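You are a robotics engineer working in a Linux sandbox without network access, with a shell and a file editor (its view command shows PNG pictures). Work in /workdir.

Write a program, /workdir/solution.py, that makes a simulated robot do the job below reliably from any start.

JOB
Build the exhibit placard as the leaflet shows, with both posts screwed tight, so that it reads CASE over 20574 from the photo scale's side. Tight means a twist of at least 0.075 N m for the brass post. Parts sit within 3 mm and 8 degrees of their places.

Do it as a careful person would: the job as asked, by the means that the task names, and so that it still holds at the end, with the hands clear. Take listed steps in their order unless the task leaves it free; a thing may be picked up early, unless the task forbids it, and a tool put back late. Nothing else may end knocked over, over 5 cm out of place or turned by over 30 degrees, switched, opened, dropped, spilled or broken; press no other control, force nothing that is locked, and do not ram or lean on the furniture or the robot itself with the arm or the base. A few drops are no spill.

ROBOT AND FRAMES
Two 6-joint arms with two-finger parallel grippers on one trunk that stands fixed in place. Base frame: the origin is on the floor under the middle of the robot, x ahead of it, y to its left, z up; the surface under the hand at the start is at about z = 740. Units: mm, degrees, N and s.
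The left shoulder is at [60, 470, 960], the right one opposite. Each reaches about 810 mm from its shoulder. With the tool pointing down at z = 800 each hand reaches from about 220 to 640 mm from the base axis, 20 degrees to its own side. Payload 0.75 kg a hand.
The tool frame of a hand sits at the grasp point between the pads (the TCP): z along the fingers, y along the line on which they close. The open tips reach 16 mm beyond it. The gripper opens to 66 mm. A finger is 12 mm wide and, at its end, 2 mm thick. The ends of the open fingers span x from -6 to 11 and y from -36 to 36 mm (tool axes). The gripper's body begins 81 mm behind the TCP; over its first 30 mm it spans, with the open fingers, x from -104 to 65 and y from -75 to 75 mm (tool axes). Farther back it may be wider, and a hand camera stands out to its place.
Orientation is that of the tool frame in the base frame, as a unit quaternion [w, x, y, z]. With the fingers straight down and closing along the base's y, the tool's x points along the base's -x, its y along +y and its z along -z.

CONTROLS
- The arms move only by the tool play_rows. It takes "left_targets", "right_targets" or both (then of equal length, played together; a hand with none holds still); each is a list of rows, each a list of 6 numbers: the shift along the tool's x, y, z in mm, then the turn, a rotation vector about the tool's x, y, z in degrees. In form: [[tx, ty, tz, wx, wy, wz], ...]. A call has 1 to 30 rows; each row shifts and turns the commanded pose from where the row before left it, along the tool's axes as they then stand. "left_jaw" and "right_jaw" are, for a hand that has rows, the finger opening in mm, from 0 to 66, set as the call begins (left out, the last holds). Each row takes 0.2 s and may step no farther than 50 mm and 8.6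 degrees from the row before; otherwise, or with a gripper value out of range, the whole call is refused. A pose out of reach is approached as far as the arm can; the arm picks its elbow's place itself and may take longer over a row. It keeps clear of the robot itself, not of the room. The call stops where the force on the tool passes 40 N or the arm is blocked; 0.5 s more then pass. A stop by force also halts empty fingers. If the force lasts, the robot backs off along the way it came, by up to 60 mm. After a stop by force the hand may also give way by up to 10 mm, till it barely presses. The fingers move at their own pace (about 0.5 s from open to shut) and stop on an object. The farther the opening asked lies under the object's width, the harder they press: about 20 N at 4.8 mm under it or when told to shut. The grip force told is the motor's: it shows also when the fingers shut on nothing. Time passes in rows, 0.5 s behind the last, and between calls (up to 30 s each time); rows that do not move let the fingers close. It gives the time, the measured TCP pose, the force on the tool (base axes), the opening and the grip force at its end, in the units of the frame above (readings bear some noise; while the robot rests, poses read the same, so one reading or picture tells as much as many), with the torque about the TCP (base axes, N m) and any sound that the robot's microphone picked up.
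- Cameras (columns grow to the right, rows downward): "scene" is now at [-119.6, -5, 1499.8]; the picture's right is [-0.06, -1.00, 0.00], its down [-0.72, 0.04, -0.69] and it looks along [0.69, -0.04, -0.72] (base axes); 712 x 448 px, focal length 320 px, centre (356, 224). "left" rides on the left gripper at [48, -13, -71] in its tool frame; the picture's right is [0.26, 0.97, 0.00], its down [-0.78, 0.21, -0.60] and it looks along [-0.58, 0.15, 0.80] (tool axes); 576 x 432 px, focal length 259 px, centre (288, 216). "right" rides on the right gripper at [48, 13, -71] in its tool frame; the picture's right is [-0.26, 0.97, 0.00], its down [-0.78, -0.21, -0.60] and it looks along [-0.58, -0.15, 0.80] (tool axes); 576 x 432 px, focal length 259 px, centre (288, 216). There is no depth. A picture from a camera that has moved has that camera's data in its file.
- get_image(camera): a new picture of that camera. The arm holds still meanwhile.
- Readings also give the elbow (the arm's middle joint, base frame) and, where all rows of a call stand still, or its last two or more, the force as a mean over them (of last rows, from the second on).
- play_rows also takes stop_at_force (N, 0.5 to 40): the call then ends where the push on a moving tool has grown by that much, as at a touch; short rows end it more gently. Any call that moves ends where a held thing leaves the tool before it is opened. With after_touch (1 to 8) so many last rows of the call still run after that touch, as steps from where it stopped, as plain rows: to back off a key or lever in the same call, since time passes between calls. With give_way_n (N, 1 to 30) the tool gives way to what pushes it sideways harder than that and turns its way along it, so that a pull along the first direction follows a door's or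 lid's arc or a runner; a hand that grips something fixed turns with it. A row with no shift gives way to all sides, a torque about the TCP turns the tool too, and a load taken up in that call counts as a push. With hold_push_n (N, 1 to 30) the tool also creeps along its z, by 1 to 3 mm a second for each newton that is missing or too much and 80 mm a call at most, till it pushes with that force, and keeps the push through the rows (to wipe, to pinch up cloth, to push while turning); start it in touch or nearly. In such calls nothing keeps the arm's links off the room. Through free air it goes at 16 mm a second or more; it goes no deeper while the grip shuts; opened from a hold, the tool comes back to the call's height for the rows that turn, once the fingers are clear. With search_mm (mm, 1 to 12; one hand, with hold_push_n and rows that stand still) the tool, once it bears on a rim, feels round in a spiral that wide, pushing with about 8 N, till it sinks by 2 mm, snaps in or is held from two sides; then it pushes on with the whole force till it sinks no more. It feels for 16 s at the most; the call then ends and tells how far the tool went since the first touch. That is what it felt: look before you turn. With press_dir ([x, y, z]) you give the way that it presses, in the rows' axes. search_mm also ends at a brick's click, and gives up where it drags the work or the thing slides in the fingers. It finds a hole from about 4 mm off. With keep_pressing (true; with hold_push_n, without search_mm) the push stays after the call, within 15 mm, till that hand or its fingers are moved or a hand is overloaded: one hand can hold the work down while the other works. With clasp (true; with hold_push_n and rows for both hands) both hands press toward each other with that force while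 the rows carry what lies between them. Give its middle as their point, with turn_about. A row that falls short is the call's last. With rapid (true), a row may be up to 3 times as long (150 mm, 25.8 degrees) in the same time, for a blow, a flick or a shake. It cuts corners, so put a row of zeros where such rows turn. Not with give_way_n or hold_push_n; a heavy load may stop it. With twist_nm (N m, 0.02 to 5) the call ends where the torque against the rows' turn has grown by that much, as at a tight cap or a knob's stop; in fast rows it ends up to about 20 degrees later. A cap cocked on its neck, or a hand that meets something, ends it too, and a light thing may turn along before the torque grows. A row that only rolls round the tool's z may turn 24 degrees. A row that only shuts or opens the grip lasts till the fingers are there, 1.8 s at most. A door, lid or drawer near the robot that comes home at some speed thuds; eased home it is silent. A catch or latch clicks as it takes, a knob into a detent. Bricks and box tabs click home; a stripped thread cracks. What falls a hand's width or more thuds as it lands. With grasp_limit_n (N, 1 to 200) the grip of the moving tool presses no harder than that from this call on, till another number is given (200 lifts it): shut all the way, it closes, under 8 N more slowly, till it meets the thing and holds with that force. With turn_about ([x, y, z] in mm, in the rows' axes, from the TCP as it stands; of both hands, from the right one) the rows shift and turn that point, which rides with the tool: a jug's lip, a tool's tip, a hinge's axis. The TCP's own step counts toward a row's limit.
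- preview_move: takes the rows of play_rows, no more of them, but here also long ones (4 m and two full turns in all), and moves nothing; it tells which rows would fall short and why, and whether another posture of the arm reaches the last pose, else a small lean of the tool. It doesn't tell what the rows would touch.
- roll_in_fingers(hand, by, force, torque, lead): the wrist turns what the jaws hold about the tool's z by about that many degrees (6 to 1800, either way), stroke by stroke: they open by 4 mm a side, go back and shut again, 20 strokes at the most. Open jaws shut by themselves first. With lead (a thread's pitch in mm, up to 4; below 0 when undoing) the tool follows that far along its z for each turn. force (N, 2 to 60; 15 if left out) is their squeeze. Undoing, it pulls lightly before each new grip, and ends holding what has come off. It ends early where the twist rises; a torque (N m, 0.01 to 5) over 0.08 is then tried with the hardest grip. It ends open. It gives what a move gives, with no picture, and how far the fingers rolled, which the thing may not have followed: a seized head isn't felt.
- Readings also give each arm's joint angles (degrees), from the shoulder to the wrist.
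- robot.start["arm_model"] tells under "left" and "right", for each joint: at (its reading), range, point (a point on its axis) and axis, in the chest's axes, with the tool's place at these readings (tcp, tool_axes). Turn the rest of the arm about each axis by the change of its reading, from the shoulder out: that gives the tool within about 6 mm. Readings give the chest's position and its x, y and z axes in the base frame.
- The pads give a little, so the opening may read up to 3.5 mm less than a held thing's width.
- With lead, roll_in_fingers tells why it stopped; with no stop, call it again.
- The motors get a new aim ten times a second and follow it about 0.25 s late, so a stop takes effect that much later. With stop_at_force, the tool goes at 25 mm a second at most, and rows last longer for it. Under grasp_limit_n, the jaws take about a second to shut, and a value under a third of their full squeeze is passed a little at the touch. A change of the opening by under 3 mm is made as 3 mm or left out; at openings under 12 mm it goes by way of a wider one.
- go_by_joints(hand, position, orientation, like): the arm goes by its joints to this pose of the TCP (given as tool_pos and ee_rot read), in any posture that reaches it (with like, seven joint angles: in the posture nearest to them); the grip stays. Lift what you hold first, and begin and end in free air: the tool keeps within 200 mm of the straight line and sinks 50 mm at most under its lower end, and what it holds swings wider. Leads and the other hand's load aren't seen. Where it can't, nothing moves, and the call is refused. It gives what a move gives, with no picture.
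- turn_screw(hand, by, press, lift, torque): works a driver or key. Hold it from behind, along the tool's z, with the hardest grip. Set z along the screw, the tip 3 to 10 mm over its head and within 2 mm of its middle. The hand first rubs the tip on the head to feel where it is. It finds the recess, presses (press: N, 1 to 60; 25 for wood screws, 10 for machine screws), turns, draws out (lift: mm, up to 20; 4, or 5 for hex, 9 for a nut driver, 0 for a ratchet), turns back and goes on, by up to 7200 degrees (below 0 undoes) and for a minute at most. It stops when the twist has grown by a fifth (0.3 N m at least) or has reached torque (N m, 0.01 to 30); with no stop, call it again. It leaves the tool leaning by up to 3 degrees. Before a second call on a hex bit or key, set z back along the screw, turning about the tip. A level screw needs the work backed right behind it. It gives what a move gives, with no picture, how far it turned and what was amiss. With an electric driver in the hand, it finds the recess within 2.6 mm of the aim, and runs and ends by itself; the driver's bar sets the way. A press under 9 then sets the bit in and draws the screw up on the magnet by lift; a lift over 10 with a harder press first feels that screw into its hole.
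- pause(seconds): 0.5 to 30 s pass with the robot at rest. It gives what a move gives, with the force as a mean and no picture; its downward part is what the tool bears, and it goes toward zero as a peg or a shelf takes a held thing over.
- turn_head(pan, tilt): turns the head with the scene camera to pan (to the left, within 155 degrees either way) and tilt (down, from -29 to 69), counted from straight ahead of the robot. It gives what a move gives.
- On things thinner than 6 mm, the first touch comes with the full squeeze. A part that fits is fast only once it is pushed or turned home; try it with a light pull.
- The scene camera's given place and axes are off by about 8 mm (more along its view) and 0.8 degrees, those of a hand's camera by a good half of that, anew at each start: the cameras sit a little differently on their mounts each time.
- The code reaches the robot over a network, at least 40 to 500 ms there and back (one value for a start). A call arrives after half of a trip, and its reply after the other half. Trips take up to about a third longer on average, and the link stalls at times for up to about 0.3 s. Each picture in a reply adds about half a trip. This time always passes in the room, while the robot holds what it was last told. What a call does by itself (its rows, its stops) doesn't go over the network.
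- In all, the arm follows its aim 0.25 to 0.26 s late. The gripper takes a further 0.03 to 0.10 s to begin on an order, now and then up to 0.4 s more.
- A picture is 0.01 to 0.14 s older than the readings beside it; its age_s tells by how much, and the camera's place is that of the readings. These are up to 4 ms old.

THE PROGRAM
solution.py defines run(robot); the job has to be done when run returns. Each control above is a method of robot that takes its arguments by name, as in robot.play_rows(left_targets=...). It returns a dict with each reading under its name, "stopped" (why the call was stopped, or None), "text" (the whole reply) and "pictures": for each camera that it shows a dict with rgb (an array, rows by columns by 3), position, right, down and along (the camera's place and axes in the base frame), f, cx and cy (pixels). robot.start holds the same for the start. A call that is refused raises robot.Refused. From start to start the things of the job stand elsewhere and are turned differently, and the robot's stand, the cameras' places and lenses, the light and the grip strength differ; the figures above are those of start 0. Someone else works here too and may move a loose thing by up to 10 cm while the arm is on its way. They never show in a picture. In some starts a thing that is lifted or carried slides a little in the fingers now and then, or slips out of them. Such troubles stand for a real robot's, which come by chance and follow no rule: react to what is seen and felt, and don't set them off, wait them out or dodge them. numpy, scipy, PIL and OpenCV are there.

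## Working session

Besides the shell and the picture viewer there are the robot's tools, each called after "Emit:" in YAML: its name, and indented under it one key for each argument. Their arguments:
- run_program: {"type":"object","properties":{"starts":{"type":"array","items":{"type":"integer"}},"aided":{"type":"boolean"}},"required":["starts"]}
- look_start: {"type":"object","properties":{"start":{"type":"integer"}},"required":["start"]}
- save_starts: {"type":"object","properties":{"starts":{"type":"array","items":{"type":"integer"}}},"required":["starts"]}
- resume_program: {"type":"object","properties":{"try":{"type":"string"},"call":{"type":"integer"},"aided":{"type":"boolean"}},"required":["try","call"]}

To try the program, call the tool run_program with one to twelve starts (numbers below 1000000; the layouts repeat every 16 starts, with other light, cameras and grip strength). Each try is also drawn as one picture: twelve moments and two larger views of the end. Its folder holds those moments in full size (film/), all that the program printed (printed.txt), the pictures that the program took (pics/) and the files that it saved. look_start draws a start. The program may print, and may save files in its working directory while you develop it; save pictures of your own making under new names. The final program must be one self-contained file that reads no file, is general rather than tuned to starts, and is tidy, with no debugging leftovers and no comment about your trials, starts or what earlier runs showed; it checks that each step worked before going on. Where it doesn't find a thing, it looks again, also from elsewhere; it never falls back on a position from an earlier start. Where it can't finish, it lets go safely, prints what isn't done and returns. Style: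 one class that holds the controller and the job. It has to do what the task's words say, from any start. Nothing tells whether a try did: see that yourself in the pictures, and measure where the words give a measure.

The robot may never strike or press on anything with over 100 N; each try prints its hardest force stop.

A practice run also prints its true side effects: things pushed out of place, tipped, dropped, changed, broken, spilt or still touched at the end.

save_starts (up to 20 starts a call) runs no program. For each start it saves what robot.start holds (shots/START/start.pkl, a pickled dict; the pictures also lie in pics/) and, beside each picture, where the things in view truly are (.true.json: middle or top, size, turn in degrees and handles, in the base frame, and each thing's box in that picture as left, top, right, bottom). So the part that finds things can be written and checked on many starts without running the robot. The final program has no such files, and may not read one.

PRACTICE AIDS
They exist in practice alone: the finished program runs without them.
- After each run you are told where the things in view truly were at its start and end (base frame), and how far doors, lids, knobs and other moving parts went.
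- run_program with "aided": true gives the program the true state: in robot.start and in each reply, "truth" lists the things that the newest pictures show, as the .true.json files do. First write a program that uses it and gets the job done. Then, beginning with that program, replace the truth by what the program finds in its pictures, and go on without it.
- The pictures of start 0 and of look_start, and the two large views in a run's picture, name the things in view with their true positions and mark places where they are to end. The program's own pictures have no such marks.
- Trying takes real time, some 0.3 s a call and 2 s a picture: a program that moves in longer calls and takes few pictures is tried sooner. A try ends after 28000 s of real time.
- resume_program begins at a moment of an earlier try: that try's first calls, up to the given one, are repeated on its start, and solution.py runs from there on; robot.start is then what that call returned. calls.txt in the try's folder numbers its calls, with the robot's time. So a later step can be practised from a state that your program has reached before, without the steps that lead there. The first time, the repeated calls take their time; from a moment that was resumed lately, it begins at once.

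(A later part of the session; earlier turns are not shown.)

```bash
cd /workdir && cat src/g_plan.py src/h_handle.py
```

```text
    # ------------------------------------------------------------ choosing grips

    def pose_costs(self, arm, tools, gaps, solid):
        """How awkward each tool pose is; infinite where it is out of reach or has no room."""
        lean = tilt(tools @ DOWN)
        costs, fit = np.full(lean.shape, np.inf), lean < 66
        q = self.joints_for(arm, tools[fit])
        reached = joint_room(q) > 0
        fit[fit], q = reached, q[reached]
        free = self.room(arm, q, np.broadcast_to(gaps, fit.shape)[fit], solid, enough=10.)
        stretch = np.maximum(JOINT_RANGE[0, 2] + 24 - q[:, 2], 0) / 24
        costs[fit] = (2 * np.maximum(1 - joint_room(q) / 12, 0) ** 2 + stretch ** 2 + (lean[fit] / 45) ** 2
                      + np.where(free > 1, 2 * (1 - free / 10) ** 2, np.inf))
        return costs

    def slack(self, part, poses):
        """Grips turned askew by as much as the jaws will square up, wide or narrow, with costs and extra openings."""
        if part.kind in TILES:
            axis, angles, usual, widening = self.where(part)[2, :3], np.array([0, -13, 13, -26, 26]), 16, .6
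        else:
            axis, angles, usual, widening = X, np.array([0, -6, 6, -12, 12, -20, 20] if part.kind in BARS else [0]), 7, .3
        pads = pose(place=apply(poses, PAD))
        angles, narrow = (column[:, None] for column in grid(angles, (0, 1)))
        return (pads @ turn(axis, angles) @ inv(pads) @ poses, (angles / usual) ** 2 + 2.5 * narrow,
                abs(angles) * widening - 9 * narrow)

    def holds(self, part, seat, at_start, at_seat):
        """The arms' every grip on a part, with the best way to take it and the best turn of it in its seat."""
        T, goals, found = self.where(part), self.where(seat.parent) @ seat.T @ part.shape.spins, []
        for arm in self.arms.values():
            poses, widths, costs = part.shape.grips
            if arm.held is part:
                poses, widths, costs = np.vstack([poses, [inv(part.link.value)]]), np.r_[widths, arm.width], np.r_[costs, 0]
            approaches, askew, extra = self.slack(part, poses)
            openings = np.minimum(widths + SPREAD + extra, OPEN)
            take = np.maximum(*[self.pose_costs(arm, T @ approaches @ shift(z=-back), openings, at_start)
                                for back in (0, 55)]) + askew + costs
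            for missed in arm.misses:
                take += 5 * np.exp(-((T @ approaches - missed) ** 2 @ [4, 4, 4, 1 / 900]).sum(-1))
            if arm.held is part:
                take[:], take[0, -1] = np.inf, 0
            elif self.other(arm).held is part:
                take += 2 if len(part.shape.passes) else np.inf
            give = np.maximum(*[self.pose_costs(arm, shift(z=up) @ goals[:, None] @ poses, widths + RELEASE, at_seat)
                                for up in (0, seat.hover)])
            give += costs + (1 - goals[:, None, :3, 0] @ T[:3, 0]) / 20
            # A post goes into its hole held by the collar, and a bar from above.
            give[:, (widths < 12) | (tilt(poses @ DOWN) > 66)] = np.inf
            found += [Record(arm=arm, grip=poses[i], width=widths[i], cost=costs[i], station=None, aloft=False,
                             take=take[first, i], approach=approaches[first, i], opening=openings[first, i],
                             give=give[last, i], spin=part.shape.spins[last])
                      for i, (first, last) in enumerate(zip(take.argmin(0), give.argmin(0)))]
        return found

    def stations(self, part, avoid=boxes(), aloft=False):
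        """Poses in which a part could rest on a free piece of the table, or be passed from hand to hand."""
        draw, count, shape = self.rng.uniform, 3000, part.shape
        if aloft:
            places = shift(draw(280, 440, count), draw(-90, 90, count), TABLE + draw(130, 230, count))
            ways = self.rng.choice(shape.passes, count)
        else:
            places = shift(draw(235, 600, count), draw(-420, 520, count), TABLE)
            rests = shape.rests[1:] if part.kind == "post" else np.vstack([shape.rests[[0, 0, 0]], shape.rests])
            ways = self.rng.choice(rests, count)
        poses = places @ turn(Z, draw(-180, 180, count)) @ ways
        frames, halves = moved(poses[:, None], shape.solid)
        free = clearance(frames, halves, joined([self.kits, self.stand, self.part_solids([part]), avoid])) > 22
        nearest = (frames[..., 0, 3] - (abs(frames[..., 0, :3]) * halves).sum(-1)).min(1)
        return poses[free & (nearest > 240)][:250 if aloft else 800]

    @staticmethod
    def clashes(giver, takers):
        """For each taker's hold, infinity if the giver's hand is in its way."""
        frames, halves = gripper_boxes(takers[0].arm.hand, np.array([hold.width + SPREAD for hold in takers]))
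        solid = moved(giver.grip, gripper_boxes(giver.arm.hand, giver.width + RELEASE))
        free = clearance(np.array([hold.grip for hold in takers])[:, None] @ frames, halves, solid, 20.)
        return np.where(free > 10, 2 - free / 10, np.inf)

    def detours(self, part, holds, relay, solid, avoid, passable):
        """For each hold, the cost of the best way on to the seat that begins with a station, and that station."""
        grounded = self.stations(part, avoid)
        stations = np.vstack([grounded, self.stations(part, aloft=True)]) if passable else grounded
        aloft = np.arange(len(stations)) >= len(grounded)
        tolls = relay + 4 * (tilt(stations) > 5) * (~aloft | (part.kind != "post"))
        reach = np.array([self.pose_costs(hold.arm, stations @ hold.grip, hold.width + SPREAD, solid) for hold in holds])
        give, extra = np.array([[hold.give, hold.cost] for hold in holds]).T
        passing = np.flatnonzero(np.isfinite(reach[:, aloft]).any(1))
        takers = {i: [k for k in passing if holds[k].arm is not holds[i].arm] for i in passing}
        clashes = {i: self.clashes(holds[i], [holds[k] for k in takers[i]]) for i in passing if takers[i]}
        costs = np.full(reach.shape, np.inf)
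        for _ in range(3):
            taken = reach + (np.minimum(give, costs.min(1)) + extra)[:, None]
            onward = np.tile(np.where(aloft, np.inf, taken.min(0)), (len(holds), 1))
            for i, clash in clashes.items():
                onward[i, aloft] = (taken[takers[i]][:, aloft] + clash[:, None]).min(0)
            costs = tolls + reach + onward
        return costs.min(1), stations[costs.argmin(1)], aloft[costs.argmin(1)]

    def plan(self, part, seat, relay=RELAY, later=None, avoid=boxes()):
        """The hold for a part's next move: to its seat, or else to a station on the way there.

        `relay` is the cost of a station. With `later`, the obstacles as they will be at the part's turn,
        the move is always to a station, which keeps off the boxes `avoid`.
        """
        now = self.obstacles([], [part])
        holds = self.holds(part, seat, self.obstacles([arm for arm in self.arms.values() if arm.held is part], [part]),
                           later or now)
        take, give = np.array([[hold.take, hold.give] for hold in holds]).T
        totals = take + (np.inf if later else give)
        best, least = holds[totals.argmin()], totals.min()
        if least > relay + take.min() + give.min() + 1:
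            costs, stations, aloft = self.detours(part, holds, relay, joined([now, later or boxes()]), avoid,
                                                  len(part.shape.passes) and not later)
            first = (take + costs).argmin()
            if take[first] + costs[first] < least:
                best, least = holds[first], take[first] + costs[first]
                best.station, best.aloft = stations[first], aloft[first]
        if not np.isfinite(least):
            raise Setback("no grip on the %s can be reached" % part.kind)
        return best

    # ------------------------------------------------------------ handling

    def sight(self, arm, part):
        """Measures a part that the hand is about to take."""
        view, was = self.picture(arm), self.middle(part)
        gone = self.relocate(view, part) is False or norm(self.middle(part) - was) > 25
        if gone or not part.parent and part.failures < 4 and self.has_slid(view, part):
            part.found = part.parent is not None
            raise Setback("the %s is not where it was" % part.kind)

    def in_hand(self, arm, sigmas):
        """The covariance of a held part for errors given in the tool's axes, about the pads."""
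        carry = adjoint(inv(arm.held.link.value) @ shift(*PAD))
        return carry @ np.diag(np.square(sigmas)) @ carry.T

    @staticmethod
    def off_collar(arm):
        """Whether the fingers have slid from a post's collar to its thinner shaft."""
        return arm.held.kind == "post" and 6 < arm.gap < 12.5 < arm.width

    def check_hold(self, arm, seat=None, swing=8):
        """Measures how a part sits in the fingers, and with the same pictures where its seat is."""
        part = arm.held
        if arm.gap < 6:
            raise Setback("the %s has slipped out" % part.kind)
        if self.off_collar(arm):
            arm.width = 11
            self.attach(part, arm, part.link.value @ shift(z=-22), [2, 2, 10, 4, 4, 1])
        self.loosen(part.link, self.in_hand(arm, [.25, .05, .25, .05, .3, .05]))
        seen = []
        for eye in [*seat.watchers, arm] if seat else [arm]:
            view = self.picture(eye)
            if seat:
                seen.append(self.relocate(view, self.base, .45))
            if seat and seat.parent is not self.base:
                self.track(view, seat.parent, .35)
            self.track(view, part, .5, self.in_hand(arm, [6, .3, 7, .4, swing, .4]))
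        if False in seen and True not in seen and part.failures < 3:
            raise Setback("the base is not where it was")

    def watch(self, arm, seat):
        """Has the free hand's camera look on from the side, as the holder's own sees depth poorly."""
        foot = self.where(arm.held)[:3, 3]
        eye = apply(self.where(arm), arm.mount.value[:3, 3]) - foot
        view = self.look(foot + 25 * Z, [arm.held, self.base], (160, 230), (22, 45),
                         np.arctan2(eye[1], eye[0]) / RAD + np.array([-90, 90]), 30)
        seat.watchers = [view and view.arm]
        self.check_hold(arm, seat)

    def pick(self, part, hold):
        """Takes a part from where it lies, or from the other hand. A grip that fails is shunned from then on."""
        arm, giver = hold.arm, part.parent if hasattr(part.parent, "hand") else None
        if not giver:
            self.park(self.other(arm))
        arm.misses.append(self.where(part) @ hold.approach)
        self.travel(arm, self.where(part) @ hold.approach @ shift(z=-65), hold.opening)
        self.sight(arm, part)
        self.line(arm, self.where(part) @ hold.approach @ shift(z=-24))
        self.sight(arm, part)
        self.line(arm, self.where(part) @ hold.approach, step=8)
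        if self.settle(arm, self.where(part) @ hold.approach, within=1.2, tries=2) > 12:
            raise Setback("the fingers don't get round the %s" % part.kind)
        error = untwist(shift(*-PAD) @ inv(self.where(arm)) @ self.where(part) @ hold.approach @ shift(*PAD))
        askew = norm(untwist(inv(hold.grip) @ hold.approach)[3:])
        self.set_jaw(arm, 0, 5)
        if abs(arm.gap - hold.width + 1) > 4:
            raise Setback("the grip on the %s failed" % part.kind)
        arm.misses.pop()
        arm.held, arm.width, lay = part, hold.width, self.where(part)
        self.attach(part, arm, shift(*PAD) @ twist(error * [1, 0, 1, 0, 1, 0]) @ shift(*-PAD) @ inv(hold.grip), [0] * 6)
        sigmas = np.array([1, .4, .8, .6, 4 if part.kind == "post" else 1, .4])
        self.loosen(part.link, self.in_hand(arm, sigmas + askew * np.array([.1, 0, .05, .3, .1, .05])))
        if giver:
            self.let_go(giver)
        else:
            self.lift(arm, lay)
        part.shape = BARE_POST if part.kind == "post" else part.shape
        self.check_hold(arm)

    def lift(self, arm, lay):
        """Lifts what was gripped at `lay`. A stored post that slides is still in its hole, and is left there."""
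        part, taken = arm.held, self.where(arm)
        self.line(arm, self.within_reach(arm, shift(z=45 if part.kind == "post" else 60) @ taken, 600), step=6)
        if part.shape is SHAPES["post"] and self.off_collar(arm):
            self.line(arm, shift(z=28) @ taken, step=4, free=False)
            self.let_go(arm)
            self.stand_at(part, lay, [3, 3, .2, 3, 3, 1])
            raise Setback("the post has slid in the fingers")

    def let_go(self, arm, parent=None):
        """Opens the jaws a little and draws them back. What they held is left with `parent`."""
        part, arm.held = arm.held, None
        if part.parent is arm:
            self.attach(part, parent, inv(self.where(parent)) @ self.where(part), [1, 1, 1, 1.5, 1.5, 1.5])
        self.relax(arm)
        self.set_jaw(arm, arm.width + RELEASE, 4)
        self.line(arm, self.within_reach(arm, self.where(arm) @ shift(z=-50), 600), step=8)

    def over(self, arm, seat, height, aim=(0, 0)):
        """The tool pose that has the held part at a height over its seat."""
        return self.where(seat.parent) @ shift(*aim, height) @ seat.T @ inv(arm.held.link.value)

    def offset(self, part, seat):
        """How far a part is from its seat, in the axes of what carries that."""
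        error = inv(self.where(seat.parent)) @ self.where(part)
        return untwist(pose(error[:3, :3] @ seat.T[:3, :3].T, error[:3, 3] - seat.T[:3, 3]))

    def height(self, part, seat):
        """How far the higher end of a part is above its seat."""
        offset = self.offset(part, seat)
        return offset[2] + abs(offset[4]) * RAD * part.shape.solid[1][0, 0] * .9

    def lower(self, arm, seat, aim, level, step=4.):
        """Lowers the held part step by step till it is borne, or down to a height over its seat."""
        wanted = height = self.offset(arm.held, seat)[2]
        while height - wanted < (4 if arm.force[2] > 5 else 8) and wanted > level:
            wanted -= step
            if not self.line(arm, self.over(arm, seat, wanted, aim), step=3, free=False):
                break
            height = self.offset(arm.held, seat)[2]

    def peck(self, arm, seat, aim):
        """Brings the held part down on its seat from just above. Gives the height at which it is borne."""
        self.line(arm, self.over(arm, seat, seat.depth + 10, aim))
        self.check_hold(arm, seat)
        if self.settle(arm, self.over(arm, seat, seat.depth + 3.5, aim), arm.held.link.value[:3, 3], within=.6) > 9:
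            raise Setback("the %s is caught on something" % arm.held.kind)
        for level in [*np.arange(seat.depth - 10, 8, -24), -12]:
            self.lower(arm, seat, aim, level)
            self.check_hold(arm, seat)
            if self.height(arm.held, seat) > level + 5:
                break
        return self.height(arm.held, seat)

    def set_down(self, arm, T):
        """Leaves the held part on the table."""
        seat = self.seat(None, T, 0)
        self.park(self.other(arm))
        self.travel(arm, self.over(arm, seat, 20))
        self.check_hold(arm)
        self.line(arm, self.over(arm, seat, 6))
        self.line(arm, self.over(arm, seat, -3), step=3, free=False)
        part = arm.held
        self.let_go(arm)
        self.stand_at(part, shift(*(self.where(part) - T)[:2, 3]) @ T, [2, 2, .2, .1, .1, 3])

    def stow(self, arm):
        """Sets down what a hand holds, if anything, wherever that is easiest."""
        if arm.held:
            stations = self.stations(arm.held)
            costs = self.pose_costs(arm, stations @ inv(arm.held.link.value), OPEN, self.obstacles([], [arm.held]))
            self.set_down(arm, stations[(costs + tilt(stations) / 20).argmin()])

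    def fetch(self, part, seat):
        """Gets a part into a hand that can bring it to its seat, and turns the seat to suit."""
        for moves in range(7):
            hold = self.plan(part, seat, RELAY * (1 + moves))
            if hold.arm is not part.parent:
                self.pick(part, hold)
            if hold.station is None:
                seat.T = seat.T @ hold.spin
                return hold.arm
            if hold.aloft:
                self.park(self.other(hold.arm))
                self.travel(hold.arm, hold.station @ inv(part.link.value))
                self.check_hold(hold.arm)
            else:
                self.set_down(hold.arm, hold.station)
        raise Setback("the %s can't be brought within reach" % part.kind)
```

```bash
cd /workdir && cat src/j_steps.py
```

```text
    # ------------------------------------------------------------ the steps

    @staticmethod
    def seat(parent, T, depth, hover=0):
        """A place on a part. What goes there is brought to the height `hover`, and enters by `depth`."""
        return Record(parent=parent, T=T, depth=depth, hover=max(hover, depth + HOVER), watchers=[])

    def bring(self, arm, seat):
        """Carries the held part to its seat. A bar hides that from the hand, so it halts short for a look."""
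        self.park(self.other(arm))
        arm.synced = False
        if arm.held.kind in BARS:
            self.travel(arm, self.over(arm, seat, seat.hover + 8, (0, -60)))
            self.check_hold(arm, seat)
        self.travel(arm, self.over(arm, seat, seat.hover))
        self.check_hold(arm, seat)
        if arm.held.kind in TILES:
            self.settle(arm, self.over(arm, seat, seat.hover), arm.held.link.value[:3, 3], within=2.5, tries=2)
            self.line(arm, self.over(arm, seat, seat.depth + HOVER), step=6)

    def insert(self, arm, seat):
        """Puts the held part into its seat, trying afresh whenever it lands on the rim."""
        part, aim = arm.held, np.zeros(2)
        self.bring(arm, seat)
        for attempt in range(11):
            if attempt == (0 if part.kind == "post" else 4):
                self.line(arm, self.over(arm, seat, seat.depth + 10))
                self.watch(arm, seat)
            scatter = self.rng.normal(size=2) * min(attempt // 3, 3) * .4
            if self.peck(arm, seat, aim + scatter) < min(seat.depth / 2, 3.5):
                return
            aim = np.clip(aim - .5 * (self.offset(part, seat)[:2] - scatter), -2, 2)
        self.line(arm, self.over(arm, seat, seat.hover), step=6)
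        raise Setback("the %s doesn't go into its place" % part.kind)

    def draw_forward(self, arm, seat):
        """Slides the scale's front edge up to the frame, so that its back edge has room to drop in."""
        for pull in (2.5, 4, 5.5):
            if self.offset(arm.held, seat)[1] > -.5:
                self.line(arm, self.over(arm, seat, -3, (0, -pull)), step=2, free=False)
                self.check_hold(arm, seat)

    def tuck(self, scale, seat):
        """Wipes a scale that rests on the frame's back bar forward with the fingertips, till it drops in."""
        entry, around = self.entry(scale, seat), self.obstacles([], [scale])
        hold = min(self.holds(scale, entry, around, around), key=lambda hold: hold.give)
        arm, tool = hold.arm, pose((entry.T @ hold.spin @ hold.grip)[:3, :3]) @ shift(-4, 0, -17.5)

        def tips_at(y, z):
            return self.where(self.base) @ seat.T @ shift(0, y, z) @ tool

        self.park(self.other(arm))
        self.travel(arm, tips_at(-20, 70), OPEN)
        self.relocate(self.picture(arm), self.base)
        self.line(arm, tips_at(2, 26), jaw=0)
        self.settle(arm, tips_at(2, 24), within=1.2)
        for y, z in ((2, 13), (-7, 11), (-20, 70)):
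            self.line(arm, tips_at(y, z), step=3, free=False)
        self.attach(scale, self.base, seat.T, [1.5, 1.5, 1.5, 6, 1, .6])

    def sits(self, part, seat):
        """Whether a part, as last measured, is home in its seat."""
        T = self.where(seat.parent) @ seat.T
        gaps = [abs(untwist(inv(T @ spin) @ self.where(part))) for spin in part.shape.spins]
        gap = min(gaps, key=lambda gap: gap[5])
        height = self.offset(part, seat)[2] + gap[4] * RAD * part.shape.solid[1][0, 0] * .9
        return norm(gap[:2]) < 5 and height < (3 if part.kind in ("post", "scale") else 4.5) and gap[3:].max() < 8

    def confirm(self, part, seat, arm=None):
        """Checks that a part is in its seat: with the hand that just let it go, and if need be with more looks."""
        part.placed = bool(arm and self.track(self.picture(arm), part, .5)) and self.sits(part, seat)
        for side in (-130, -50):
            if part.placed:
                return
            view = self.look(self.middle(part), [part, self.base], part.shape.nearness, (30, 65),
                             [heading(self.where(self.base)) + side], 35)
            if view:
                self.relocate(view, self.base)
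                self.loosen(part.link, [3, 3, 3, 5, 2, 2])
                part.found = self.track(view, part, .5) is not False
            part.placed = part.found and self.sits(part, seat)
        if not part.placed:
            part.turned, part.astray = 0, part.kind in TILES
            self.stand_at(part, self.where(part), [2, 2, 2, 3, 3, 3])
            raise Setback("the %s isn't in its place" % part.kind)

    def put(self, part, seat):
        """Fetches a part and leaves it in its seat."""
        entry, part.placed = self.entry(part, seat), False
        arm = self.fetch(part, entry)
        if part.kind in TILES:
            place = part.place
            self.read_row(part.kind)
            if part.place != place or part.flip:
                self.stow(arm)
                raise Setback("the tile was misread")
        self.insert(arm, entry)
        if part.kind == "scale":
            self.draw_forward(arm, entry)
        self.let_go(arm, seat.parent)
        if part.kind == "scale":
            self.attach(part, seat.parent, seat.T, [1.5, 1.5, 1.5, 6, 1, .6])
        self.confirm(part, seat, arm)

    def plan_stroke(self, post, seat):
        """The arm, and its tool poses from the seat, for the longest stroke round a post with the least lean."""
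        angles, around = np.arange(0, 720, 8), self.obstacles([], [post])
        for lean in (0, 4, 7, 10, 13, 16):
            options = []
            for arm, sign in itertools.product(self.arms.values(), (1, -1)):
                tools = shift(z=82) @ turn(Z, -angles) @ turn(Y, sign * lean) @ DOWN
                q = self.joints_for(arm, self.where(seat.parent) @ seat.T @ tools)
                good = (joint_room(q) > 0) & (self.room(arm, q, 30, around, 10.) > 4)
                good[1:] &= abs(np.diff(q[:, 5])) < 90
                options += [(arm, tools[run[1:]]) for run in np.split(np.arange(len(angles)), np.flatnonzero(~good))]
            arm, tools = max(options, key=lambda option: len(option[1]))
            if len(tools) > 9:
                return arm, tools
        raise Setback("the post's top is out of reach")

    def wind(self, arm, seat, tools, width, **options):
        """One stroke round a post of that width, or with open jaws. Gives the angle and the twist, or None at a stop."""
        for _ in range(4):
            self.loosen(seat.parent.link, [.4, .4, 0, 0, 0, .15])
            self.relocate(self.picture(arm), seat.parent, .55)
            poses, zero = self.where(seat.parent) @ seat.T @ tools, arm.zero.value
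            self.line(arm, poses[0], step=8)
            if self.settle(arm, poses[0], np.zeros(3), within=.9, tries=3) > 2.5:
                self.settle(arm, poses[0], np.zeros(3), within=2, tries=3)
            self.relax(arm)
            self.set_jaw(arm, 0 if width else 30, 4)
            if not width or abs(arm.gap - width) < 2.5:
                break
            self.set_jaw(arm, 30, 3)
        else:
            raise Setback("the fingers missed the post")
        # The stroke aims a little down, so that it never draws the post out of its thread.
        path = inverse(forward(arm.q + zero) @ inv(poses[0]) @ shift(z=-2) @ poses[1:]) - zero
        done = self.follow(arm, path, rest=0, free=False, **options)
        torque = self.reading[arm.hand + "_ft_torque"][2] if done else None
        reached = norm(untwist(inv(poses) @ self.where(arm))[:, 3:]).argmin()
        self.set_jaw(arm, 30, 3)
        self.follow(arm, self.joints_for(arm, poses[reached::-1]), free=False)
        return reached * norm(untwist(inv(poses[0]) @ poses[1])[3:]), torque

    def screw(self, post, seat):
        """Runs an entered post down by its shaft, then tightens it by its collar, where the grip gives more twist."""
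        arm, shaft = self.plan_stroke(post, seat)
        collar = turn(Z, -np.arange(0, 41, 4)) @ shift(z=-27) @ shaft[0] @ shift(-3)
        self.park(self.other(arm))
        self.travel(arm, self.within_reach(arm, self.where(seat.parent) @ seat.T @ shift(z=72) @ shaft[0]), 40)
        self.relocate(self.picture(arm), seat.parent, .55)
        self.line(arm, self.where(seat.parent) @ seat.T @ shaft[0])
        for more in (0, 360, 720):
            torque = 0
            while post.turned < more + (1350 if torque is None else 2100):
                turned, torque = self.wind(arm, seat, shaft, 11, twist_nm=.05)
                post.turned += max(turned, 50)
            # A stroke with open jaws tells how much of the twist that is read is the wrist's own friction.
            friction, twists = self.wind(arm, seat, collar, 0)[1] or 0, []
            while len(twists) < 3 or len(twists) < 6 and sorted(twists)[-2] < TIGHT:
                twists.append((self.wind(arm, seat, collar, 15.3)[1] or 0) - friction)
            post.twist = max(post.twist, sorted(twists)[-2], .001)
            if post.twist >= TIGHT:
                break
        self.line(arm, self.within_reach(arm, shift(z=100) @ self.where(arm)))
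        self.attach(post, seat.parent, seat.T @ shift(z=-THREAD), [.2, .2, 1, .3, .3, .1])

    def entry(self, part, seat):
        """Where a part is let go. The hand must lean away from the title, so the scale goes in by its front edge."""
        tilted = shift(0, -10, 0) @ turn(X, SCALE_ROLL) @ shift(0, 12, 0) if part.kind == "scale" else np.eye(4)
        return self.seat(seat.parent, seat.T @ tilted, seat.depth, OVER_TILES * (part.kind in TILES))

    def early_moves(self, tasks):
        """Yields holds that bring forward the parts which the growing placard would put out of reach."""
        for task in tasks:
            before = [other for other in tasks if other.step <= task.step and other is not task]
            if task.part.kind == "post" or task.part.parent or not before:
                continue
            built = [moved(self.where(other.seat.parent) @ other.seat.T, other.part.shape.solid) for other in before]
            later = joined([self.obstacles([], [other.part for other in before + [task]])] + built)
            seat = self.entry(task.part, task.seat)
            cost = min(hold.take for hold in self.holds(task.part, seat, later, later))
            try:
                hold = self.plan(task.part, seat, later=later) if cost > 4.5 else None
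            except Setback:
                continue
            if hold and hold.take < cost - 1:
                yield task.part, hold

    def ease(self, task, but=None):
        """The least cost of taking a task's part and of giving it to its seat, were another part not there."""
        around = self.obstacles([], [task.part, but])
        holds = self.holds(task.part, self.entry(task.part, task.seat), around, around)
        return min(hold.take for hold in holds) + min(hold.give for hold in holds)

    def make_room(self, task, tasks):
        """Moves aside the loose parts that lie on a task's seat or keep the hands from it."""
        seat = self.where(task.seat.parent) @ task.seat.T
        frames, halves = moved(shift(z=np.array([0., 30]))[:, None] @ seat, task.part.shape.solid)
        spots, cost = np.array([self.middle(task.part), seat[:3, 3]]), self.ease(task)
        for other in tasks:
            if other is task or other.part.parent or other.part.shape is SHAPES["post"]:
                continue
            blocks = clearance(frames, halves, moved(self.where(other.part), other.part.shape.solid)).min() < 1
            near = cost > AWKWARD and norm(spots - self.middle(other.part)).min() < 260
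            if blocks or near and self.ease(task, but=other.part) < cost - 3:
                hold = self.plan(other.part, self.entry(other.part, other.seat), later=ROOM,
                                 avoid=(pose(place=spots), np.full((2, 3), 150.)))
                self.pick(other.part, hold)
                self.set_down(hold.arm, hold.station)
                cost = self.ease(task)

    # ------------------------------------------------------------ the job

    def on_base(self, part):
        return apply(inv(self.where(self.base)), self.where(part)[:3, 3])

    def tasks(self):
        """The leaflet's steps, with each part's seat."""
        rail_foot, title_foot = PLATE + SHOULDER - 2 * THREAD, PLATE + POST - 2 * THREAD - SOCKET
        rail, title, scale = (self.every(kind)[0] for kind in BARS)

        def rightness(post):
            x, y, z = self.on_base(post)
            return x if norm([abs(x) - HOLE, y - ROW, z - PLATE]) < 15 else x / 1000

        posts = sorted(self.every("post"), key=rightness)
        steps = [[(post, side * HOLE, ROW, PLATE - THREAD, THREAD) for post, side in zip(posts, (-1, 1))],
                 [(tile, PITCH * (tile.place - 2), ROW, PLATE - SLOT, SLOT) for tile in self.read_row("number")],
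                 [(rail, 0, ROW, rail_foot, POST - SHOULDER)],
                 [(tile, PITCH * (tile.place - 1.5), ROW, rail_foot + 18 - SLOT, SLOT) for tile in self.read_row("letter")],
                 [(title, 0, ROW, title_foot, SOCKET)], [(scale, 0, FRAME, PLATE, 4)]]
        tasks = [Record(step=step, part=part, seat=self.seat(self.base, shift(x, y, z), depth))
                 for step, rows in enumerate(steps) for part, x, y, z, depth in rows]
        for task in tasks:
            if task.part.kind == "letter" and rail.placed:
                facing = turn(Z, 180 * (rail.link.value[0, 0] < 0))
                task.seat.parent, task.seat.T = rail, facing @ shift(0, -ROW, -rail_foot) @ task.seat.T
        return tasks

    def open_tasks(self):
        return [task for task in self.tasks() if not task.part.placed or task.part.kind == "post" and not task.part.twist]

    def do(self, part, seat):
        """Does what is still to be done for one part."""
        part.failures += 1
        if not hasattr(part.parent, "hand") and self.sits(part, seat):
            self.attach(part, seat.parent, inv(self.where(seat.parent)) @ self.where(part), np.ones(6))
            self.confirm(part, seat)
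        elif part.kind == "scale" and not part.parent and norm(self.on_base(part) - seat.T[:3, 3]) < 8:
            self.tuck(part, seat)
            self.confirm(part, seat)
        else:
            self.put(part, seat)
        if part.kind == "post":
            self.screw(part, seat)

    def work(self):
        """Does the open tasks, step by step. Within a step, one that is hard to get at waits for the others."""
        cleared = None
        while self.open_tasks():
            tasks = self.open_tasks()
            due = [task for task in tasks if task.step == tasks[0].step]
            # After a setback a part gets one more try from the hand; then it is set down and taken afresh.
            begun = [task for task in due if hasattr(task.part.parent, "hand") and task.part.failures % 2]
            if begun:
                self.do(begun[0].part, begun[0].seat)
                continue
            for arm in self.arms.values():
                self.stow(arm)
            covered = {"rail": "number", "title": "letter"}.get(due[0].part.kind)
            if covered and not due[0].part.failures:
                self.check_row(covered)
            if due[0].step != cleared:
                cleared = due[0].step
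                for part, hold in self.early_moves(tasks):
                    self.pick(part, hold)
                    self.set_down(hold.arm, hold.station)
            task = min(due, key=lambda task: (task.part.failures, max(self.ease(task), AWKWARD)))
            self.make_room(task, tasks)
            self.do(task.part, task.seat)

    def review(self, kinds):
        """Looks at the placard from the front. Gives the tasks, for those kinds of part, that don't seem done."""
        parts = [part for part in self.parts if part.kind in kinds]
        verdicts = {id(part): set() for part in parts}
        for x in (-80, 80):
            near = [part for part in parts if self.on_base(part)[0] * x > -800]
            middle = apply(self.where(self.base), [x, 0, np.mean([self.on_base(part)[2] for part in near]) + 25])
            view = self.look(middle, near, (170, 230), (25, 45), [heading(self.where(self.base)) - 90], 25)
            for part in near if view and self.relocate(view, self.base) else ():
                self.loosen(part.link, [1, 1, 1, 2, 1, .3])
                verdicts[id(part)].add(self.track(view, part, .5))
        return [task for task in self.tasks() if task.part.kind in kinds and (
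            verdicts[id(task.part)] - {None} == {False} or not self.sits(task.part, task.seat)
            or task.part.kind in TILES and task.part.flip)]

    def check_row(self, kind):
        """Reads a row of tiles before it is covered. A tile that is wrong there is to be done again."""
        wrong = [task for task in self.review([kind]) if task.part.failures < 4]
        for task in wrong:
            task.part.placed = False
            self.stand_at(task.part, self.where(task.part), [1, 1, 1, 2, 2, 2])
        if wrong:
            raise Setback("the row of %ss doesn't read right" % kind)

    def recover(self):
        """After a setback, notes what has slipped out and draws the hands back."""
        self.upset, self.unseen = True, boxes()
        for arm in self.arms.values():
            part = arm.held
            if part and arm.gap < 6:
                self.attach(part, None, self.where(part), np.zeros(6))
                arm.held, part.found = None, False
            if arm.held:
                self.line(arm, self.within_reach(arm, shift(z=100) @ self.where(arm)))
                self.check_hold(arm, swing=35)
            elif self.room(arm, arm.q[None], arm.gap)[0] < 20:
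                self.set_jaw(arm, min(max(arm.gap + RELEASE, 30), OPEN))
                self.line(arm, self.within_reach(arm, self.where(arm) @ shift(z=-55)))

    def finish(self):
        """Sets down whatever is still held, and draws both hands clear."""
        for arm in self.arms.values():
            try:
                self.stow(arm)
                self.park(arm)
            except (Setback, self.robot.Refused) as trouble:
                print("The %s hand isn't clear: %s." % (arm.hand, trouble))

    def build(self):
        amiss = []
        for attempt in range(16):
            try:
                if attempt:
                    self.recover()
                if not self.base.measured:
                    self.calibrate()
                self.survey()
                self.work()
                amiss = ["a %s isn't seen in its place" % task.part.kind for task in self.review(TILES + BARS)]
                break
            except (Setback, self.robot.Refused) as trouble:
                print("Setback: %s." % trouble)
        amiss += ["the %s isn't fitted" % task.part.kind for task in self.open_tasks()]
        amiss += ["a post may not be tight" for post in self.every("post") if post.placed and post.twist < TIGHT]
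        self.finish()
        print("Not done: %s." % "; ".join(amiss) if amiss else "The placard is built.")


def run(robot):
    PlacardBuilder(robot).build()
```

```bash
cd /workdir && cat src/d_state.py
```

```text
# ---------------------------------------------------------------- the controller and the job

Setback = RuntimeError


class PlacardBuilder:
    """Keeps one joint estimate of the arms, cameras and parts, and builds the placard with it."""

    def __init__(self, robot):
        self.robot, self.reading = robot, robot.start
        self.rng = np.random.default_rng(0)
        self.cover = np.zeros((0, 0))
        self.links, self.arms = [], {}
        self.stand, self.unseen, self.kits, self.area, self.upset = boxes(), boxes(), KITS, WORK_AREA, False
        self.scene = self.new_link(np.eye(4), [5, 5, 9, .6, .6, .6])
        for hand in HANDS:
            shoulder = shift(*np.round(self.reading["chest position"]) + [60, 470 * SIDE[hand], 0])
            tool = self.read_tool(hand)
            given = inv(tool) @ self.given_camera(self.reading["pictures"][hand])
            self.arms[hand] = Record(
                hand=hand, shoulder=shoulder, command=tool, synced=False, held=None, misses=[],
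                q=inverse(inv(shoulder) @ tool), trim=np.zeros(6), way=np.zeros(6), gap=OPEN, force=np.zeros(3),
                stand=self.new_link(shift(z=-4) @ shoulder, [4, 4, 4, .6, .6, .6]),
                zero=self.new_link(np.zeros(6), [.8, .8, .8, 2.6, 2.2, 2.2]),
                play=self.new_link(np.eye(4), [.8, .8, .8, .25, .25, .25]),
                mount=self.new_link(given, [3.5, 3.5, 7, .45, .45, .45]))
        self.parts = [Record(kind=kind, shape=SHAPES[kind], parent=None, link=self.new_link(np.eye(4), np.zeros(6)),
                             found=False, measured=False, placed=False, astray=False, marks=0, looks=0,
                             failures=0, turned=0, twist=0)
                      for kind in SHAPES for _ in range(COUNTS.get(kind, 1))]
        self.base = self.parts[0]

    # ------------------------------------------------------------ the estimate

    def new_link(self, value, sigmas):
        """Adds six unknowns to the estimate: a pose, or the zero errors of an arm's joints."""
        first = len(self.cover)
        link = Record(value=value, slot=slice(first, first + 6), sigmas=np.array(sigmas, float))
        self.cover = np.pad(self.cover, (0, 6))
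        self.cover[link.slot, link.slot] = np.diag(link.sigmas ** 2)
        self.links.append(link)
        return link

    def loosen(self, link, sigmas, keep=1.):
        """Makes a link less certain; `keep` is the share of its old error that remains."""
        self.cover[link.slot] *= keep
        self.cover[:, link.slot] *= keep
        self.cover[link.slot, link.slot] += np.diag(np.square(sigmas)) if np.ndim(sigmas) == 1 else sigmas

    def through(self, start, link):
        """Extends a pose, with its slopes in the unknowns, by one link."""
        T, slopes = start[0] @ link.value, start[1].copy()
        slopes[:, link.slot] += adjoint(T)
        return T, slopes

    def locate(self, thing):
        """The world pose of an arm's tool, a part or the world (None), with its slopes."""
        if thing is None:
            return np.eye(4), np.zeros((6, len(self.cover)))
        if not hasattr(thing, "hand"):
            return self.through(self.locate(thing.parent), thing.link)
        stand, slopes = self.through(self.locate(None), thing.stand)
        q = thing.q + thing.zero.value
        tool = stand @ forward(q)
        slopes[:, thing.zero.slot] = adjoint(tool) @ joint_slopes(q)
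        return self.through((tool, slopes), thing.play)

    def where(self, thing):
        return self.locate(thing)[0]

    def camera(self, view):
        if view.arm:
            return self.through(self.locate(view.arm), view.arm.mount)
        return self.through((view.given, self.locate(None)[1]), self.scene)

    @staticmethod
    def relative(frame, thing):
        """A located thing's pose from a located frame, with the slopes of a twist of the thing."""
        return inv(frame[0]) @ thing[0], adjoint(inv(thing[0])) @ (thing[1] - frame[1])

    def learn(self, slopes, weight, pull, floor):
        """Takes in a measured twist, given by its normal equations, with `floor` as its least covariance."""
        spread = self.cover @ slopes.T
        gain = spread @ np.linalg.inv(np.eye(6) + weight @ (slopes @ spread + floor))
        change = gain @ pull
        self.cover -= gain @ weight @ spread.T
        self.cover = (self.cover + self.cover.T) / 2
        for link in self.links:
            step = change[link.slot]
            link.value = link.value + step if link.value.ndim == 1 else link.value @ twist(step)

    def attach(self, part, parent, T, sigmas):
        """From now on the part rides with `parent`, at about T from it."""
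        part.parent, part.link.value = parent, T
        self.loosen(part.link, sigmas, keep=0)

    def levelled(self, part, sigmas):
        """The covariance of a part for errors given in the world's axes."""
        carry = np.kron(np.eye(2), self.where(part)[:3, :3].T) * sigmas
        return carry @ carry.T

    def stand_at(self, part, T, sigmas):
        """From now on the part stands by itself, at about T."""
        self.attach(part, None, T, np.zeros(6))
        self.loosen(part.link, self.levelled(part, sigmas))

    def reframe(self, part, T):
        """Moves a part's frame by a turn that leaves its outline the same."""
        carry, slot = adjoint(inv(T)), part.link.slot
        self.cover[slot] = carry @ self.cover[slot]
        self.cover[:, slot] = self.cover[:, slot] @ carry.T
        part.link.value = part.link.value @ T

    def every(self, kind):
        return [part for part in self.parts if part.kind == kind]

    # ------------------------------------------------------------ readings

    def read_tool(self, hand):
        w, x, y, z = self.reading[hand + "_ee_rot"]
        return pose(Rotation.from_quat([x, y, z, w]).as_matrix(), self.reading[hand + "_tool_pos"])

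    @staticmethod
    def given_camera(picture):
        axes = np.array([picture["right"], picture["down"], picture["along"]]).T
        return pose(Rotation.from_matrix(axes).as_matrix(), picture["position"])

    def read_joints(self, arm):
        """The joint angles that fit both the rounded joint readings and the tool reading."""
        flip = -SIDE[arm.hand]
        q = np.delete(self.reading[arm.hand + "_joint angles"], 2) * [flip, 1, 1, flip, 1, flip]
        slopes, miss = joint_slopes(q), untwist(inv(arm.shoulder @ forward(q)) @ self.read_tool(arm.hand))
        return q + np.linalg.solve(slopes.T @ slopes + 2.5 * np.eye(6), slopes.T @ miss)

    def note_joints(self, arm):
        """Takes in the readings. What was known of the joints' play fades as they move or take load."""
        q, force = self.read_joints(arm), np.array(self.reading[arm.hand + "_force"])
        keep = np.exp(-norm(q - arm.q) / 40 - max(norm(force - arm.force) - 3, 0) / 80)
        arm.play.value = twist(keep * untwist(arm.play.value))
        self.loosen(arm.play, arm.play.sigmas * np.sqrt(1 - keep ** 2), keep)
        for link in (arm.stand, arm.zero):
            self.loosen(link, link.sigmas * .02 * np.sqrt(1 - keep))
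        arm.q, arm.force = q, force

    def call(self, control, **arguments):
        self.reading = getattr(self.robot, control)(**arguments)
        for hand, arm in self.arms.items():
            self.note_joints(arm)
            arm.gap = self.reading[hand + "_finger_gap"]
        return self.reading

    # ------------------------------------------------------------ seeing

    def picture(self, arm=None):
        """A new picture from that arm's camera, or from the scene camera."""
        name = arm.hand if arm else "scene"
        picture = self.robot.get_image(camera=name)["pictures"][name]
        view = Record(arm=arm, image=np.asarray(picture["rgb"], np.float32), f=picture["f"], maps={},
                      centre=np.array([picture["cx"], picture["cy"]]) - .5, given=self.given_camera(picture),
                      blur=1.1 if arm else .7)
        view.free = np.pad(np.ones(np.array(view.image.shape[:2]) - 8, bool), 4)
        if arm:
            view.inside = view.free.copy()
            view.free &= finger_mask(view, arm.mount.value, arm.gap)
            arm.view = view
        return view

    def arm_solid(self, arm):
        """Boxes round an arm's gripper and forearm as it stands."""
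        elbow = arm.stand.value @ link_frames(arm.q + arm.zero.value)[2]
        return joined([moved(self.where(arm), gripper_boxes(arm.hand, arm.gap)), moved(elbow, FOREARM_BOX)])

    def part_solids(self, but=()):
        return joined(moved(self.where(part), part.shape.solid) for part in self.parts
                      if part.found and not any(part is other for other in but))

    def screened(self, view, part, eyes, points):
        """For each eye, which points of a part lie behind another part or the other arm."""
        holder = [other for other in self.parts if other.found and (other is part.parent or other.kind == "block")]
        screens = joined([self.part_solids(but=[part] + holder)]
                         + [self.arm_solid(arm) for arm in self.arms.values() if arm is not view.arm])
        seat = joined([moved(self.where(other), other.shape.solid) for other in holder if other is not part]
                      + [self.stand])
        return [hidden(eye, points, screens, 1.5) | hidden(eye, points, seat, -.3) for eye in eyes]

    def match(self, view, T, edges, cover):
        """The best fit of edges that are expected at T from the camera, or None."""
        points, _, normals, shown = project(view, T, edges)
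        if shown.sum() < 12:
            return None
        slopes = edge_slopes(view, T, points[shown], normals[shown])
        doubt = np.sqrt(np.percentile(np.einsum("ni,ij,nj->n", slopes, cover, slopes), 85))
        fits = [fit_edges(view, T, edges, cover, np.zeros(6), (6, 4, 3, 2))]
        if doubt > 2 or not fits[0] or fits[0].share < .7:
            starts = search(view, T, edges, cover, self.rng, 3000 if doubt > 8 else 800)
            fits += [fit_edges(view, T, edges, cover, start, (4, 3, 2, 2)) for start in starts[[0, 3, 9]]]
        fits = [fit for fit in fits if fit and fit.count >= 12]
        most = max([fit.count for fit in fits], default=1)
        return max(fits, key=lambda fit: fit.share + .3 * fit.count / most - .004 * fit.surprise, default=None)

    def open_edges(self, view, part, T):
        """Those edges of a part at T that nothing hides from a camera."""
        edges = part.shape.edges
        return edges[~self.screened(view, part, [self.camera(view)[0][:3, 3]], apply(T, edges[:, :3]))[0]]

    def track(self, view, part, need=.55, stray=None, within=None):
        """Measures a part in a picture. True if it is there, False if not, None if out of sight.

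        `stray` is the covariance of a sudden shift that the part may have had since it was last seen,
        and `within` that of where it lies in this picture, if that is known.
        """
        T, slopes = self.relative(self.camera(view), self.locate(part))
        edges = self.open_edges(view, part, self.where(part))
        if project(view, T, edges)[3].sum() < 20:
            return None
        sight = np.r_[inv(T)[:3, 3], 0, 0, 0] * part.shape.depth_doubt
        nod = np.r_[0, 0, 0, unit(np.cross(Z, sight[:3]))] * (5 if part.kind == "post" else 0)
        floor = (np.diag([.15, .15, .15, .1, .1, .1]) ** 2 * max(1, norm(T[:3, 3]) / 200) ** 2
                 + np.outer(sight, sight) + np.outer(nod, nod))
        cover = floor + (slopes @ self.cover @ slopes.T if within is None else within)
        fit = self.match(view, T, edges, cover)
        if fit and (fit.share < need or fit.surprise > 45):
            fit = None
        if stray is not None and (not fit or fit.share < .9):
            wide = self.match(view, T, edges, cover + stray)
            if wide and wide.count >= 34 and wide.share > (fit.share + .07 + 3 / wide.count if fit else need + .15):
                self.loosen(part.link, stray)
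                fit = wide
        if fit:
            self.learn(slopes, fit.weight, fit.pull, floor)
            if part.kind in TILES and view.arm:
                self.read_marks(view, part, T @ twist(fit.change))
            part.measured |= bool(view.arm and within is None and fit.share > .72 and fit.count > .3 * len(part.shape.edges))
        return bool(fit)

    def relocate(self, view, part, need=.5):
        """Tracks a part that may have been nudged."""
        return self.track(view, part, need, self.levelled(part, NUDGED))

    def has_slid(self, view, part):
        """Whether a long part fits a picture better farther along its length, where its sides and slots look alike."""
        if part.kind not in BARS and part is not self.base:
            return False
        back, shifts = inv(self.camera(view)[0]), np.arange(-112, 113, 4)
        leeway = np.diag([3, 1, 1, 1, .5, .5]) ** 2
        scores = np.array([fit_score(view, back @ T, self.open_edges(view, part, T), leeway)
                           for T in self.where(part) @ shift(shifts)])
        return scores[abs(shifts) > 10].max() > max(scores[abs(shifts) < 10].max(), 0) + 12

    def find_fingers(self, arm):
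        """Finds the camera's true place on the gripper from the outline of the fingers."""
        view = self.picture(arm)
        view.free = view.inside
        T, slopes = self.relative(self.camera(view), self.locate(arm))
        fit = self.match(view, T, finger_edges(arm.gap), slopes @ self.cover @ slopes.T + .01 * np.eye(6))
        found = fit is not None and fit.share > .7
        if found:
            self.learn(slopes, fit.weight, fit.pull, .05 ** 2 * np.eye(6))
        return found

    def workable(self, points):
        return ((points[:, :2] > self.area[0]) & (points[:, :2] < self.area[1])).all(1)

    def discover(self, view, open_pixels, shape, rests, tumbled=False, count=16000):
        """The pose at which a picture best bears out a shape on pixels of its colour, and how well it does.

        The shape lies on the table in one of the rests, or if `tumbled` askew on or against other things.
        """
        camera, draw = self.camera(view)[0], self.rng
        standing = joined([DESK] + [moved(self.where(part), part.shape.solid) for part in self.parts
                                    if part.found and part.parent is None and part.kind != "block"])
        frames, halves = shape.solid
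        boxed = np.arange(40) % len(frames)
        inner = frames[boxed] @ shift(*(draw.permuted(np.linspace([-.85] * 3, .85, 40), axis=0) * halves[boxed]).T)
        inner, edges, length = inner[:, :3, 3], some_edges(shape.edges, draw), abs(inner[:, 0, 3]).max()

        def colour_merit(poses):
            filled = look_up(open_pixels, pixels(view, apply(inv(camera) @ poses, inner))).mean(1)
            filled *= self.workable(poses[:, :3, 3])
            k = filled > .2
            filled[k] *= ((clearance(poses[k, None] @ frames, halves, standing, 0.) > -6)
                          & ~hidden(camera[:3, 3], apply(poses[k], inner.mean(0)) + 12 * Z, joined([standing, self.kits])))
            return np.minimum(filled / shape.fill, .8 + .2 * filled)

        rays = (np.argwhere(open_pixels)[:, ::-1] - view.centre) / view.f @ camera[:3, :2].T + camera[:3, 2]
        rays /= np.minimum(rays[:, 2:], -.05)
        rays = rays[self.workable(camera[:3, 3] + rays * (TABLE + 30 - camera[2, 3]))]
        if len(rays) < 12:
            return None, 0
        poses = turn(Z, draw.uniform(0, 360, count)) @ draw.choice(rests, count)
        if tumbled:
            lean = turn(Z, draw.uniform(0, 360, count)) @ turn(X, draw.uniform(0, 1, count) ** 2 * 50)
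            poses = shift(z=draw.uniform(0, 1, count) ** 2 * 90) @ lean @ poses
        shown = (poses @ shift(*draw.choice(inner, count).T))[:, :3, 3]
        spots = camera[:3, 3] + draw.choice(rays, count) * (TABLE + shown[:, 2:] - camera[2, 3])
        poses = shift(*(spots - shown).T[:2], TABLE) @ poses
        poses = poses[colour_merit(poses) > .45][:2500, None]
        if not len(poses):
            return None, 0
        rounds = ((9, 1, 100), (7, 1, 50), (7, .7, 30), (5, .5, 16), (5, .4, 8), (3, .25, 4))
        for spread, scatter, kept in [*np.repeat(rounds, 1 + 2 * tumbled, 0), (3, 0, 1)]:
            flat = poses.reshape(-1, 4, 4)
            merit = (edge_support(view, inv(camera) @ flat, edges, int(spread)) * colour_merit(flat)).reshape(len(poses), -1)
            best = poses[np.arange(len(poses)), merit.argmax(1)][np.argsort(-merit.max(1))[:int(kept)], None]
            size = (len(best), max(12, 400 // int(kept)))
            x, y, spin, slide, near, pitch, roll = draw.normal(size=(7, *size)) * draw.uniform(.1, 1, size) * scatter
            spin = spin * 600 / (norm(halves).max() + 10) + 180 * (draw.random(size) < .15)
            middle = apply(best, inner.mean(0))
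            jolt = shift(7 * x, 7 * y) @ turn(Z, spin)
            if tumbled:
                nearer = unit(camera[:3, 3] - middle) * near[..., None] * 15
                jolt = pose(place=nearer) @ jolt @ turn(X, 12 * roll) @ turn(Y, 12 * pitch)
            jolted = pose(place=middle) @ jolt @ pose(place=-middle) @ best
            poses = np.concatenate([best, jolted @ shift(slide * length * .7 * (shape is not BARE_POST))], 1)
        return best[0, 0], merit.max()

    def best_guess(self, view, open_pixels, missing):
        """Where a picture shows one of some like parts, or a pair of them: shape, pose and whether tumbled."""
        kind = missing[0].kind
        usual, loose = (POST_PAIR if kind == "post" and missing[1:] else SHAPES[kind],
                        BARE_POST if kind == "post" else SHAPES[kind])
        ways = [(usual, usual.rests[:1], False), (loose, loose.rests[1:], False), (loose, loose.rests, True)]
        ways = ways[:1 if not self.upset or len(loose.rests) == 1 else 3 if view.arm else 2]
        poses, merits = zip(*[self.discover(view, open_pixels, *way) for way in ways])
        best = np.argmax(np.array(merits) - [0, .03, .09][:len(ways)])
        return ways[best][0], poses[best] if merits[best] > .45 else None, ways[best][2]

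    def find_missing(self, view):
        """Looks in a picture for the parts whose places aren't known."""
        back = inv(self.camera(view)[0])
        spots = pixels(view, apply(back, np.stack(grid(*np.linspace(*self.area, 40).T, [TABLE]), -1)))
        spots = spots[look_up(view.free, spots)]
        for kind, usual in SHAPES.items() if len(spots) > 20 else ():
            missing = [part for part in self.every(kind) if not part.found]
            if not missing or view.arm and kind in SCENERY:
                continue
            # What fell may lie on the base or the block; otherwise just the things of a like colour are left out.
            known = [moved(self.where(other), other.shape.solid) for other in self.parts if other.found and (
                other.kind not in ("base", "block") if self.upset and view.arm
                else other.shape.edges[0, 12] == usual.edges[0, 12])]
            taken = joined(known + [self.arm_solid(arm) for arm in self.arms.values() if arm is not view.arm])
            open_pixels = coloured(view, usual.colour, np.median(look_up(view.image, spots), 0))
            open_pixels &= view.free & ~shadow(view, moved(back, taken))
            for _ in range(len(missing) + 2):
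                shape, T, tumbled = self.best_guess(view, open_pixels, missing)
                if T is None:
                    break
                for part, x in zip(missing, (-PAIR, PAIR) if shape is POST_PAIR else [0]):
                    part.shape = usual if shape is POST_PAIR else shape
                    self.adopt(view, part, T @ shift(x), tumbled)
                missing = [part for part in missing if not part.found]
                if not missing:
                    break
                open_pixels &= ~shadow(view, moved(back @ T, shape.solid))

    def adopt(self, view, part, T, tumbled):
        """Takes a discovered pose as a part's, if the part's edges fit there."""
        block, eye = self.every("block")[0], self.camera(view)[0][:3, 3]
        on_block = block.found and (abs(apply(inv(self.where(block)), T[:3, 3])[:2]) < (85, 75)).all()
        if part.kind in TILES and on_block and not tumbled:
            T = shift(*(eye - T[:3, 3]) * (7 if tilt(T) < 30 else 16) / (eye[2] - T[2, 3])) @ T
        lean = 20 if tumbled else 2 if part.kind == "post" else .1
        height = 20 if tumbled else 1.5 if on_block else .2
        part.measured, part.marks, part.looks, part.astray = False, 0, int(bool(view.arm)), self.upset
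        self.stand_at(part, T, [30, 30, height, lean, lean, 15])
        sight = np.r_[apply(inv(T), eye), 0, 0, 0] * .05
        within = self.levelled(part, [4, 4, 2, 1, 1, 4]) + tumbled * (np.outer(sight, sight) + 12 * np.eye(6))
        part.found = bool(self.track(view, part, .7 if view.arm else .5, within=within))
        if part is self.base and part.found and not self.upset:
            self.kits, self.area = moved(shift(y=T[1, 3]), KITS), WORK_AREA + [0, T[1, 3]]

    def weigh_bar(self, view, bar):
        """Adds what a picture tells of which way up a bar lies, and rights its frame."""
        centre = bar.shape.solid[0][0]
        flip, T = centre @ turn(X, 180) @ inv(centre), inv(self.camera(view)[0]) @ self.where(bar)
        bar.marks += np.subtract(*[fit_score(view, way, bar.shape.edges, np.eye(6)) for way in (T, T @ flip)])
        if bar.marks < 0:
            self.reframe(bar, flip)
            bar.marks = -bar.marks

    def read_marks(self, view, tile, T):
        """Adds what a picture tells of a tile's glyph, for each way round that the tile may be."""
        glyphs, eye = TEXT[tile.kind], self.camera(view)[0][:3, 3]
        tile.marks = tile.marks + np.zeros((len(glyphs), len(FLIPS)))
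        across, down = np.meshgrid(np.arange(-15.5, 16) / 24, np.arange(-15.5, 16) / 24)
        for (k, flip), (middle, right, up, size) in itertools.product(enumerate(FLIPS), MARKS):
            points = apply(T @ flip, middle + size * (across[..., None] * right - down[..., None] * up))
            core, sight = points[5:27:3, 5:27:3].reshape(-1, 3), apply(T @ flip, middle)
            facing = -unit(sight) @ (T @ flip)[:3, :3] @ np.cross(right, up)
            weight = min((facing * size * view.f / norm(sight) - 7) / 10, 1)
            if weight <= 0 or facing < .2 or not look_up(view.free, pixels(view, core)).all():
                continue
            if self.screened(view, tile, [eye], apply(self.camera(view)[0], core))[0].any():
                continue
            grey = np.log(sample(view.image, pixels(view, points))[..., :2].mean(-1) + 10)
            likeness = np.array([cv2.matchTemplate(grey, glyph_image(glyph), cv2.TM_CCOEFF_NORMED).max()
                                 for glyph in glyphs])
            contrast = np.ptp(np.percentile(grey[5:-5, 7:-7], (8, 92)))
            if likeness.max() > .55 and contrast > .3:
                tile.marks[:, k] += weight * (likeness - .45)
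            elif contrast < .5:
                tile.marks[:, k] -= .4 * weight

    def read_row(self, kind):
        """Gives each tile of a kind its place in the text, the flip that rights it, and how sure those are."""
        tiles = self.every(kind)
        marks = np.array([tile.marks + np.zeros((len(tiles), len(FLIPS))) for tile in tiles])
        marks[[not tile.astray for tile in tiles], :, 2:] = -9
        orders = np.array(list(itertools.permutations(range(len(tiles)))))
        totals = marks.max(2)[np.arange(len(tiles)), orders].sum(1)
        for i, (tile, place) in enumerate(zip(tiles, orders[totals.argmax()])):
            second, first = np.sort(marks[i, place])[-2:]
            tile.place, tile.flip = place, marks[i, place].argmax()
            tile.sureness = min(first - second, totals.max() - totals[orders[:, i] != place].max(), first + .1)
        return sorted(tiles, key=lambda tile: tile.place)
```

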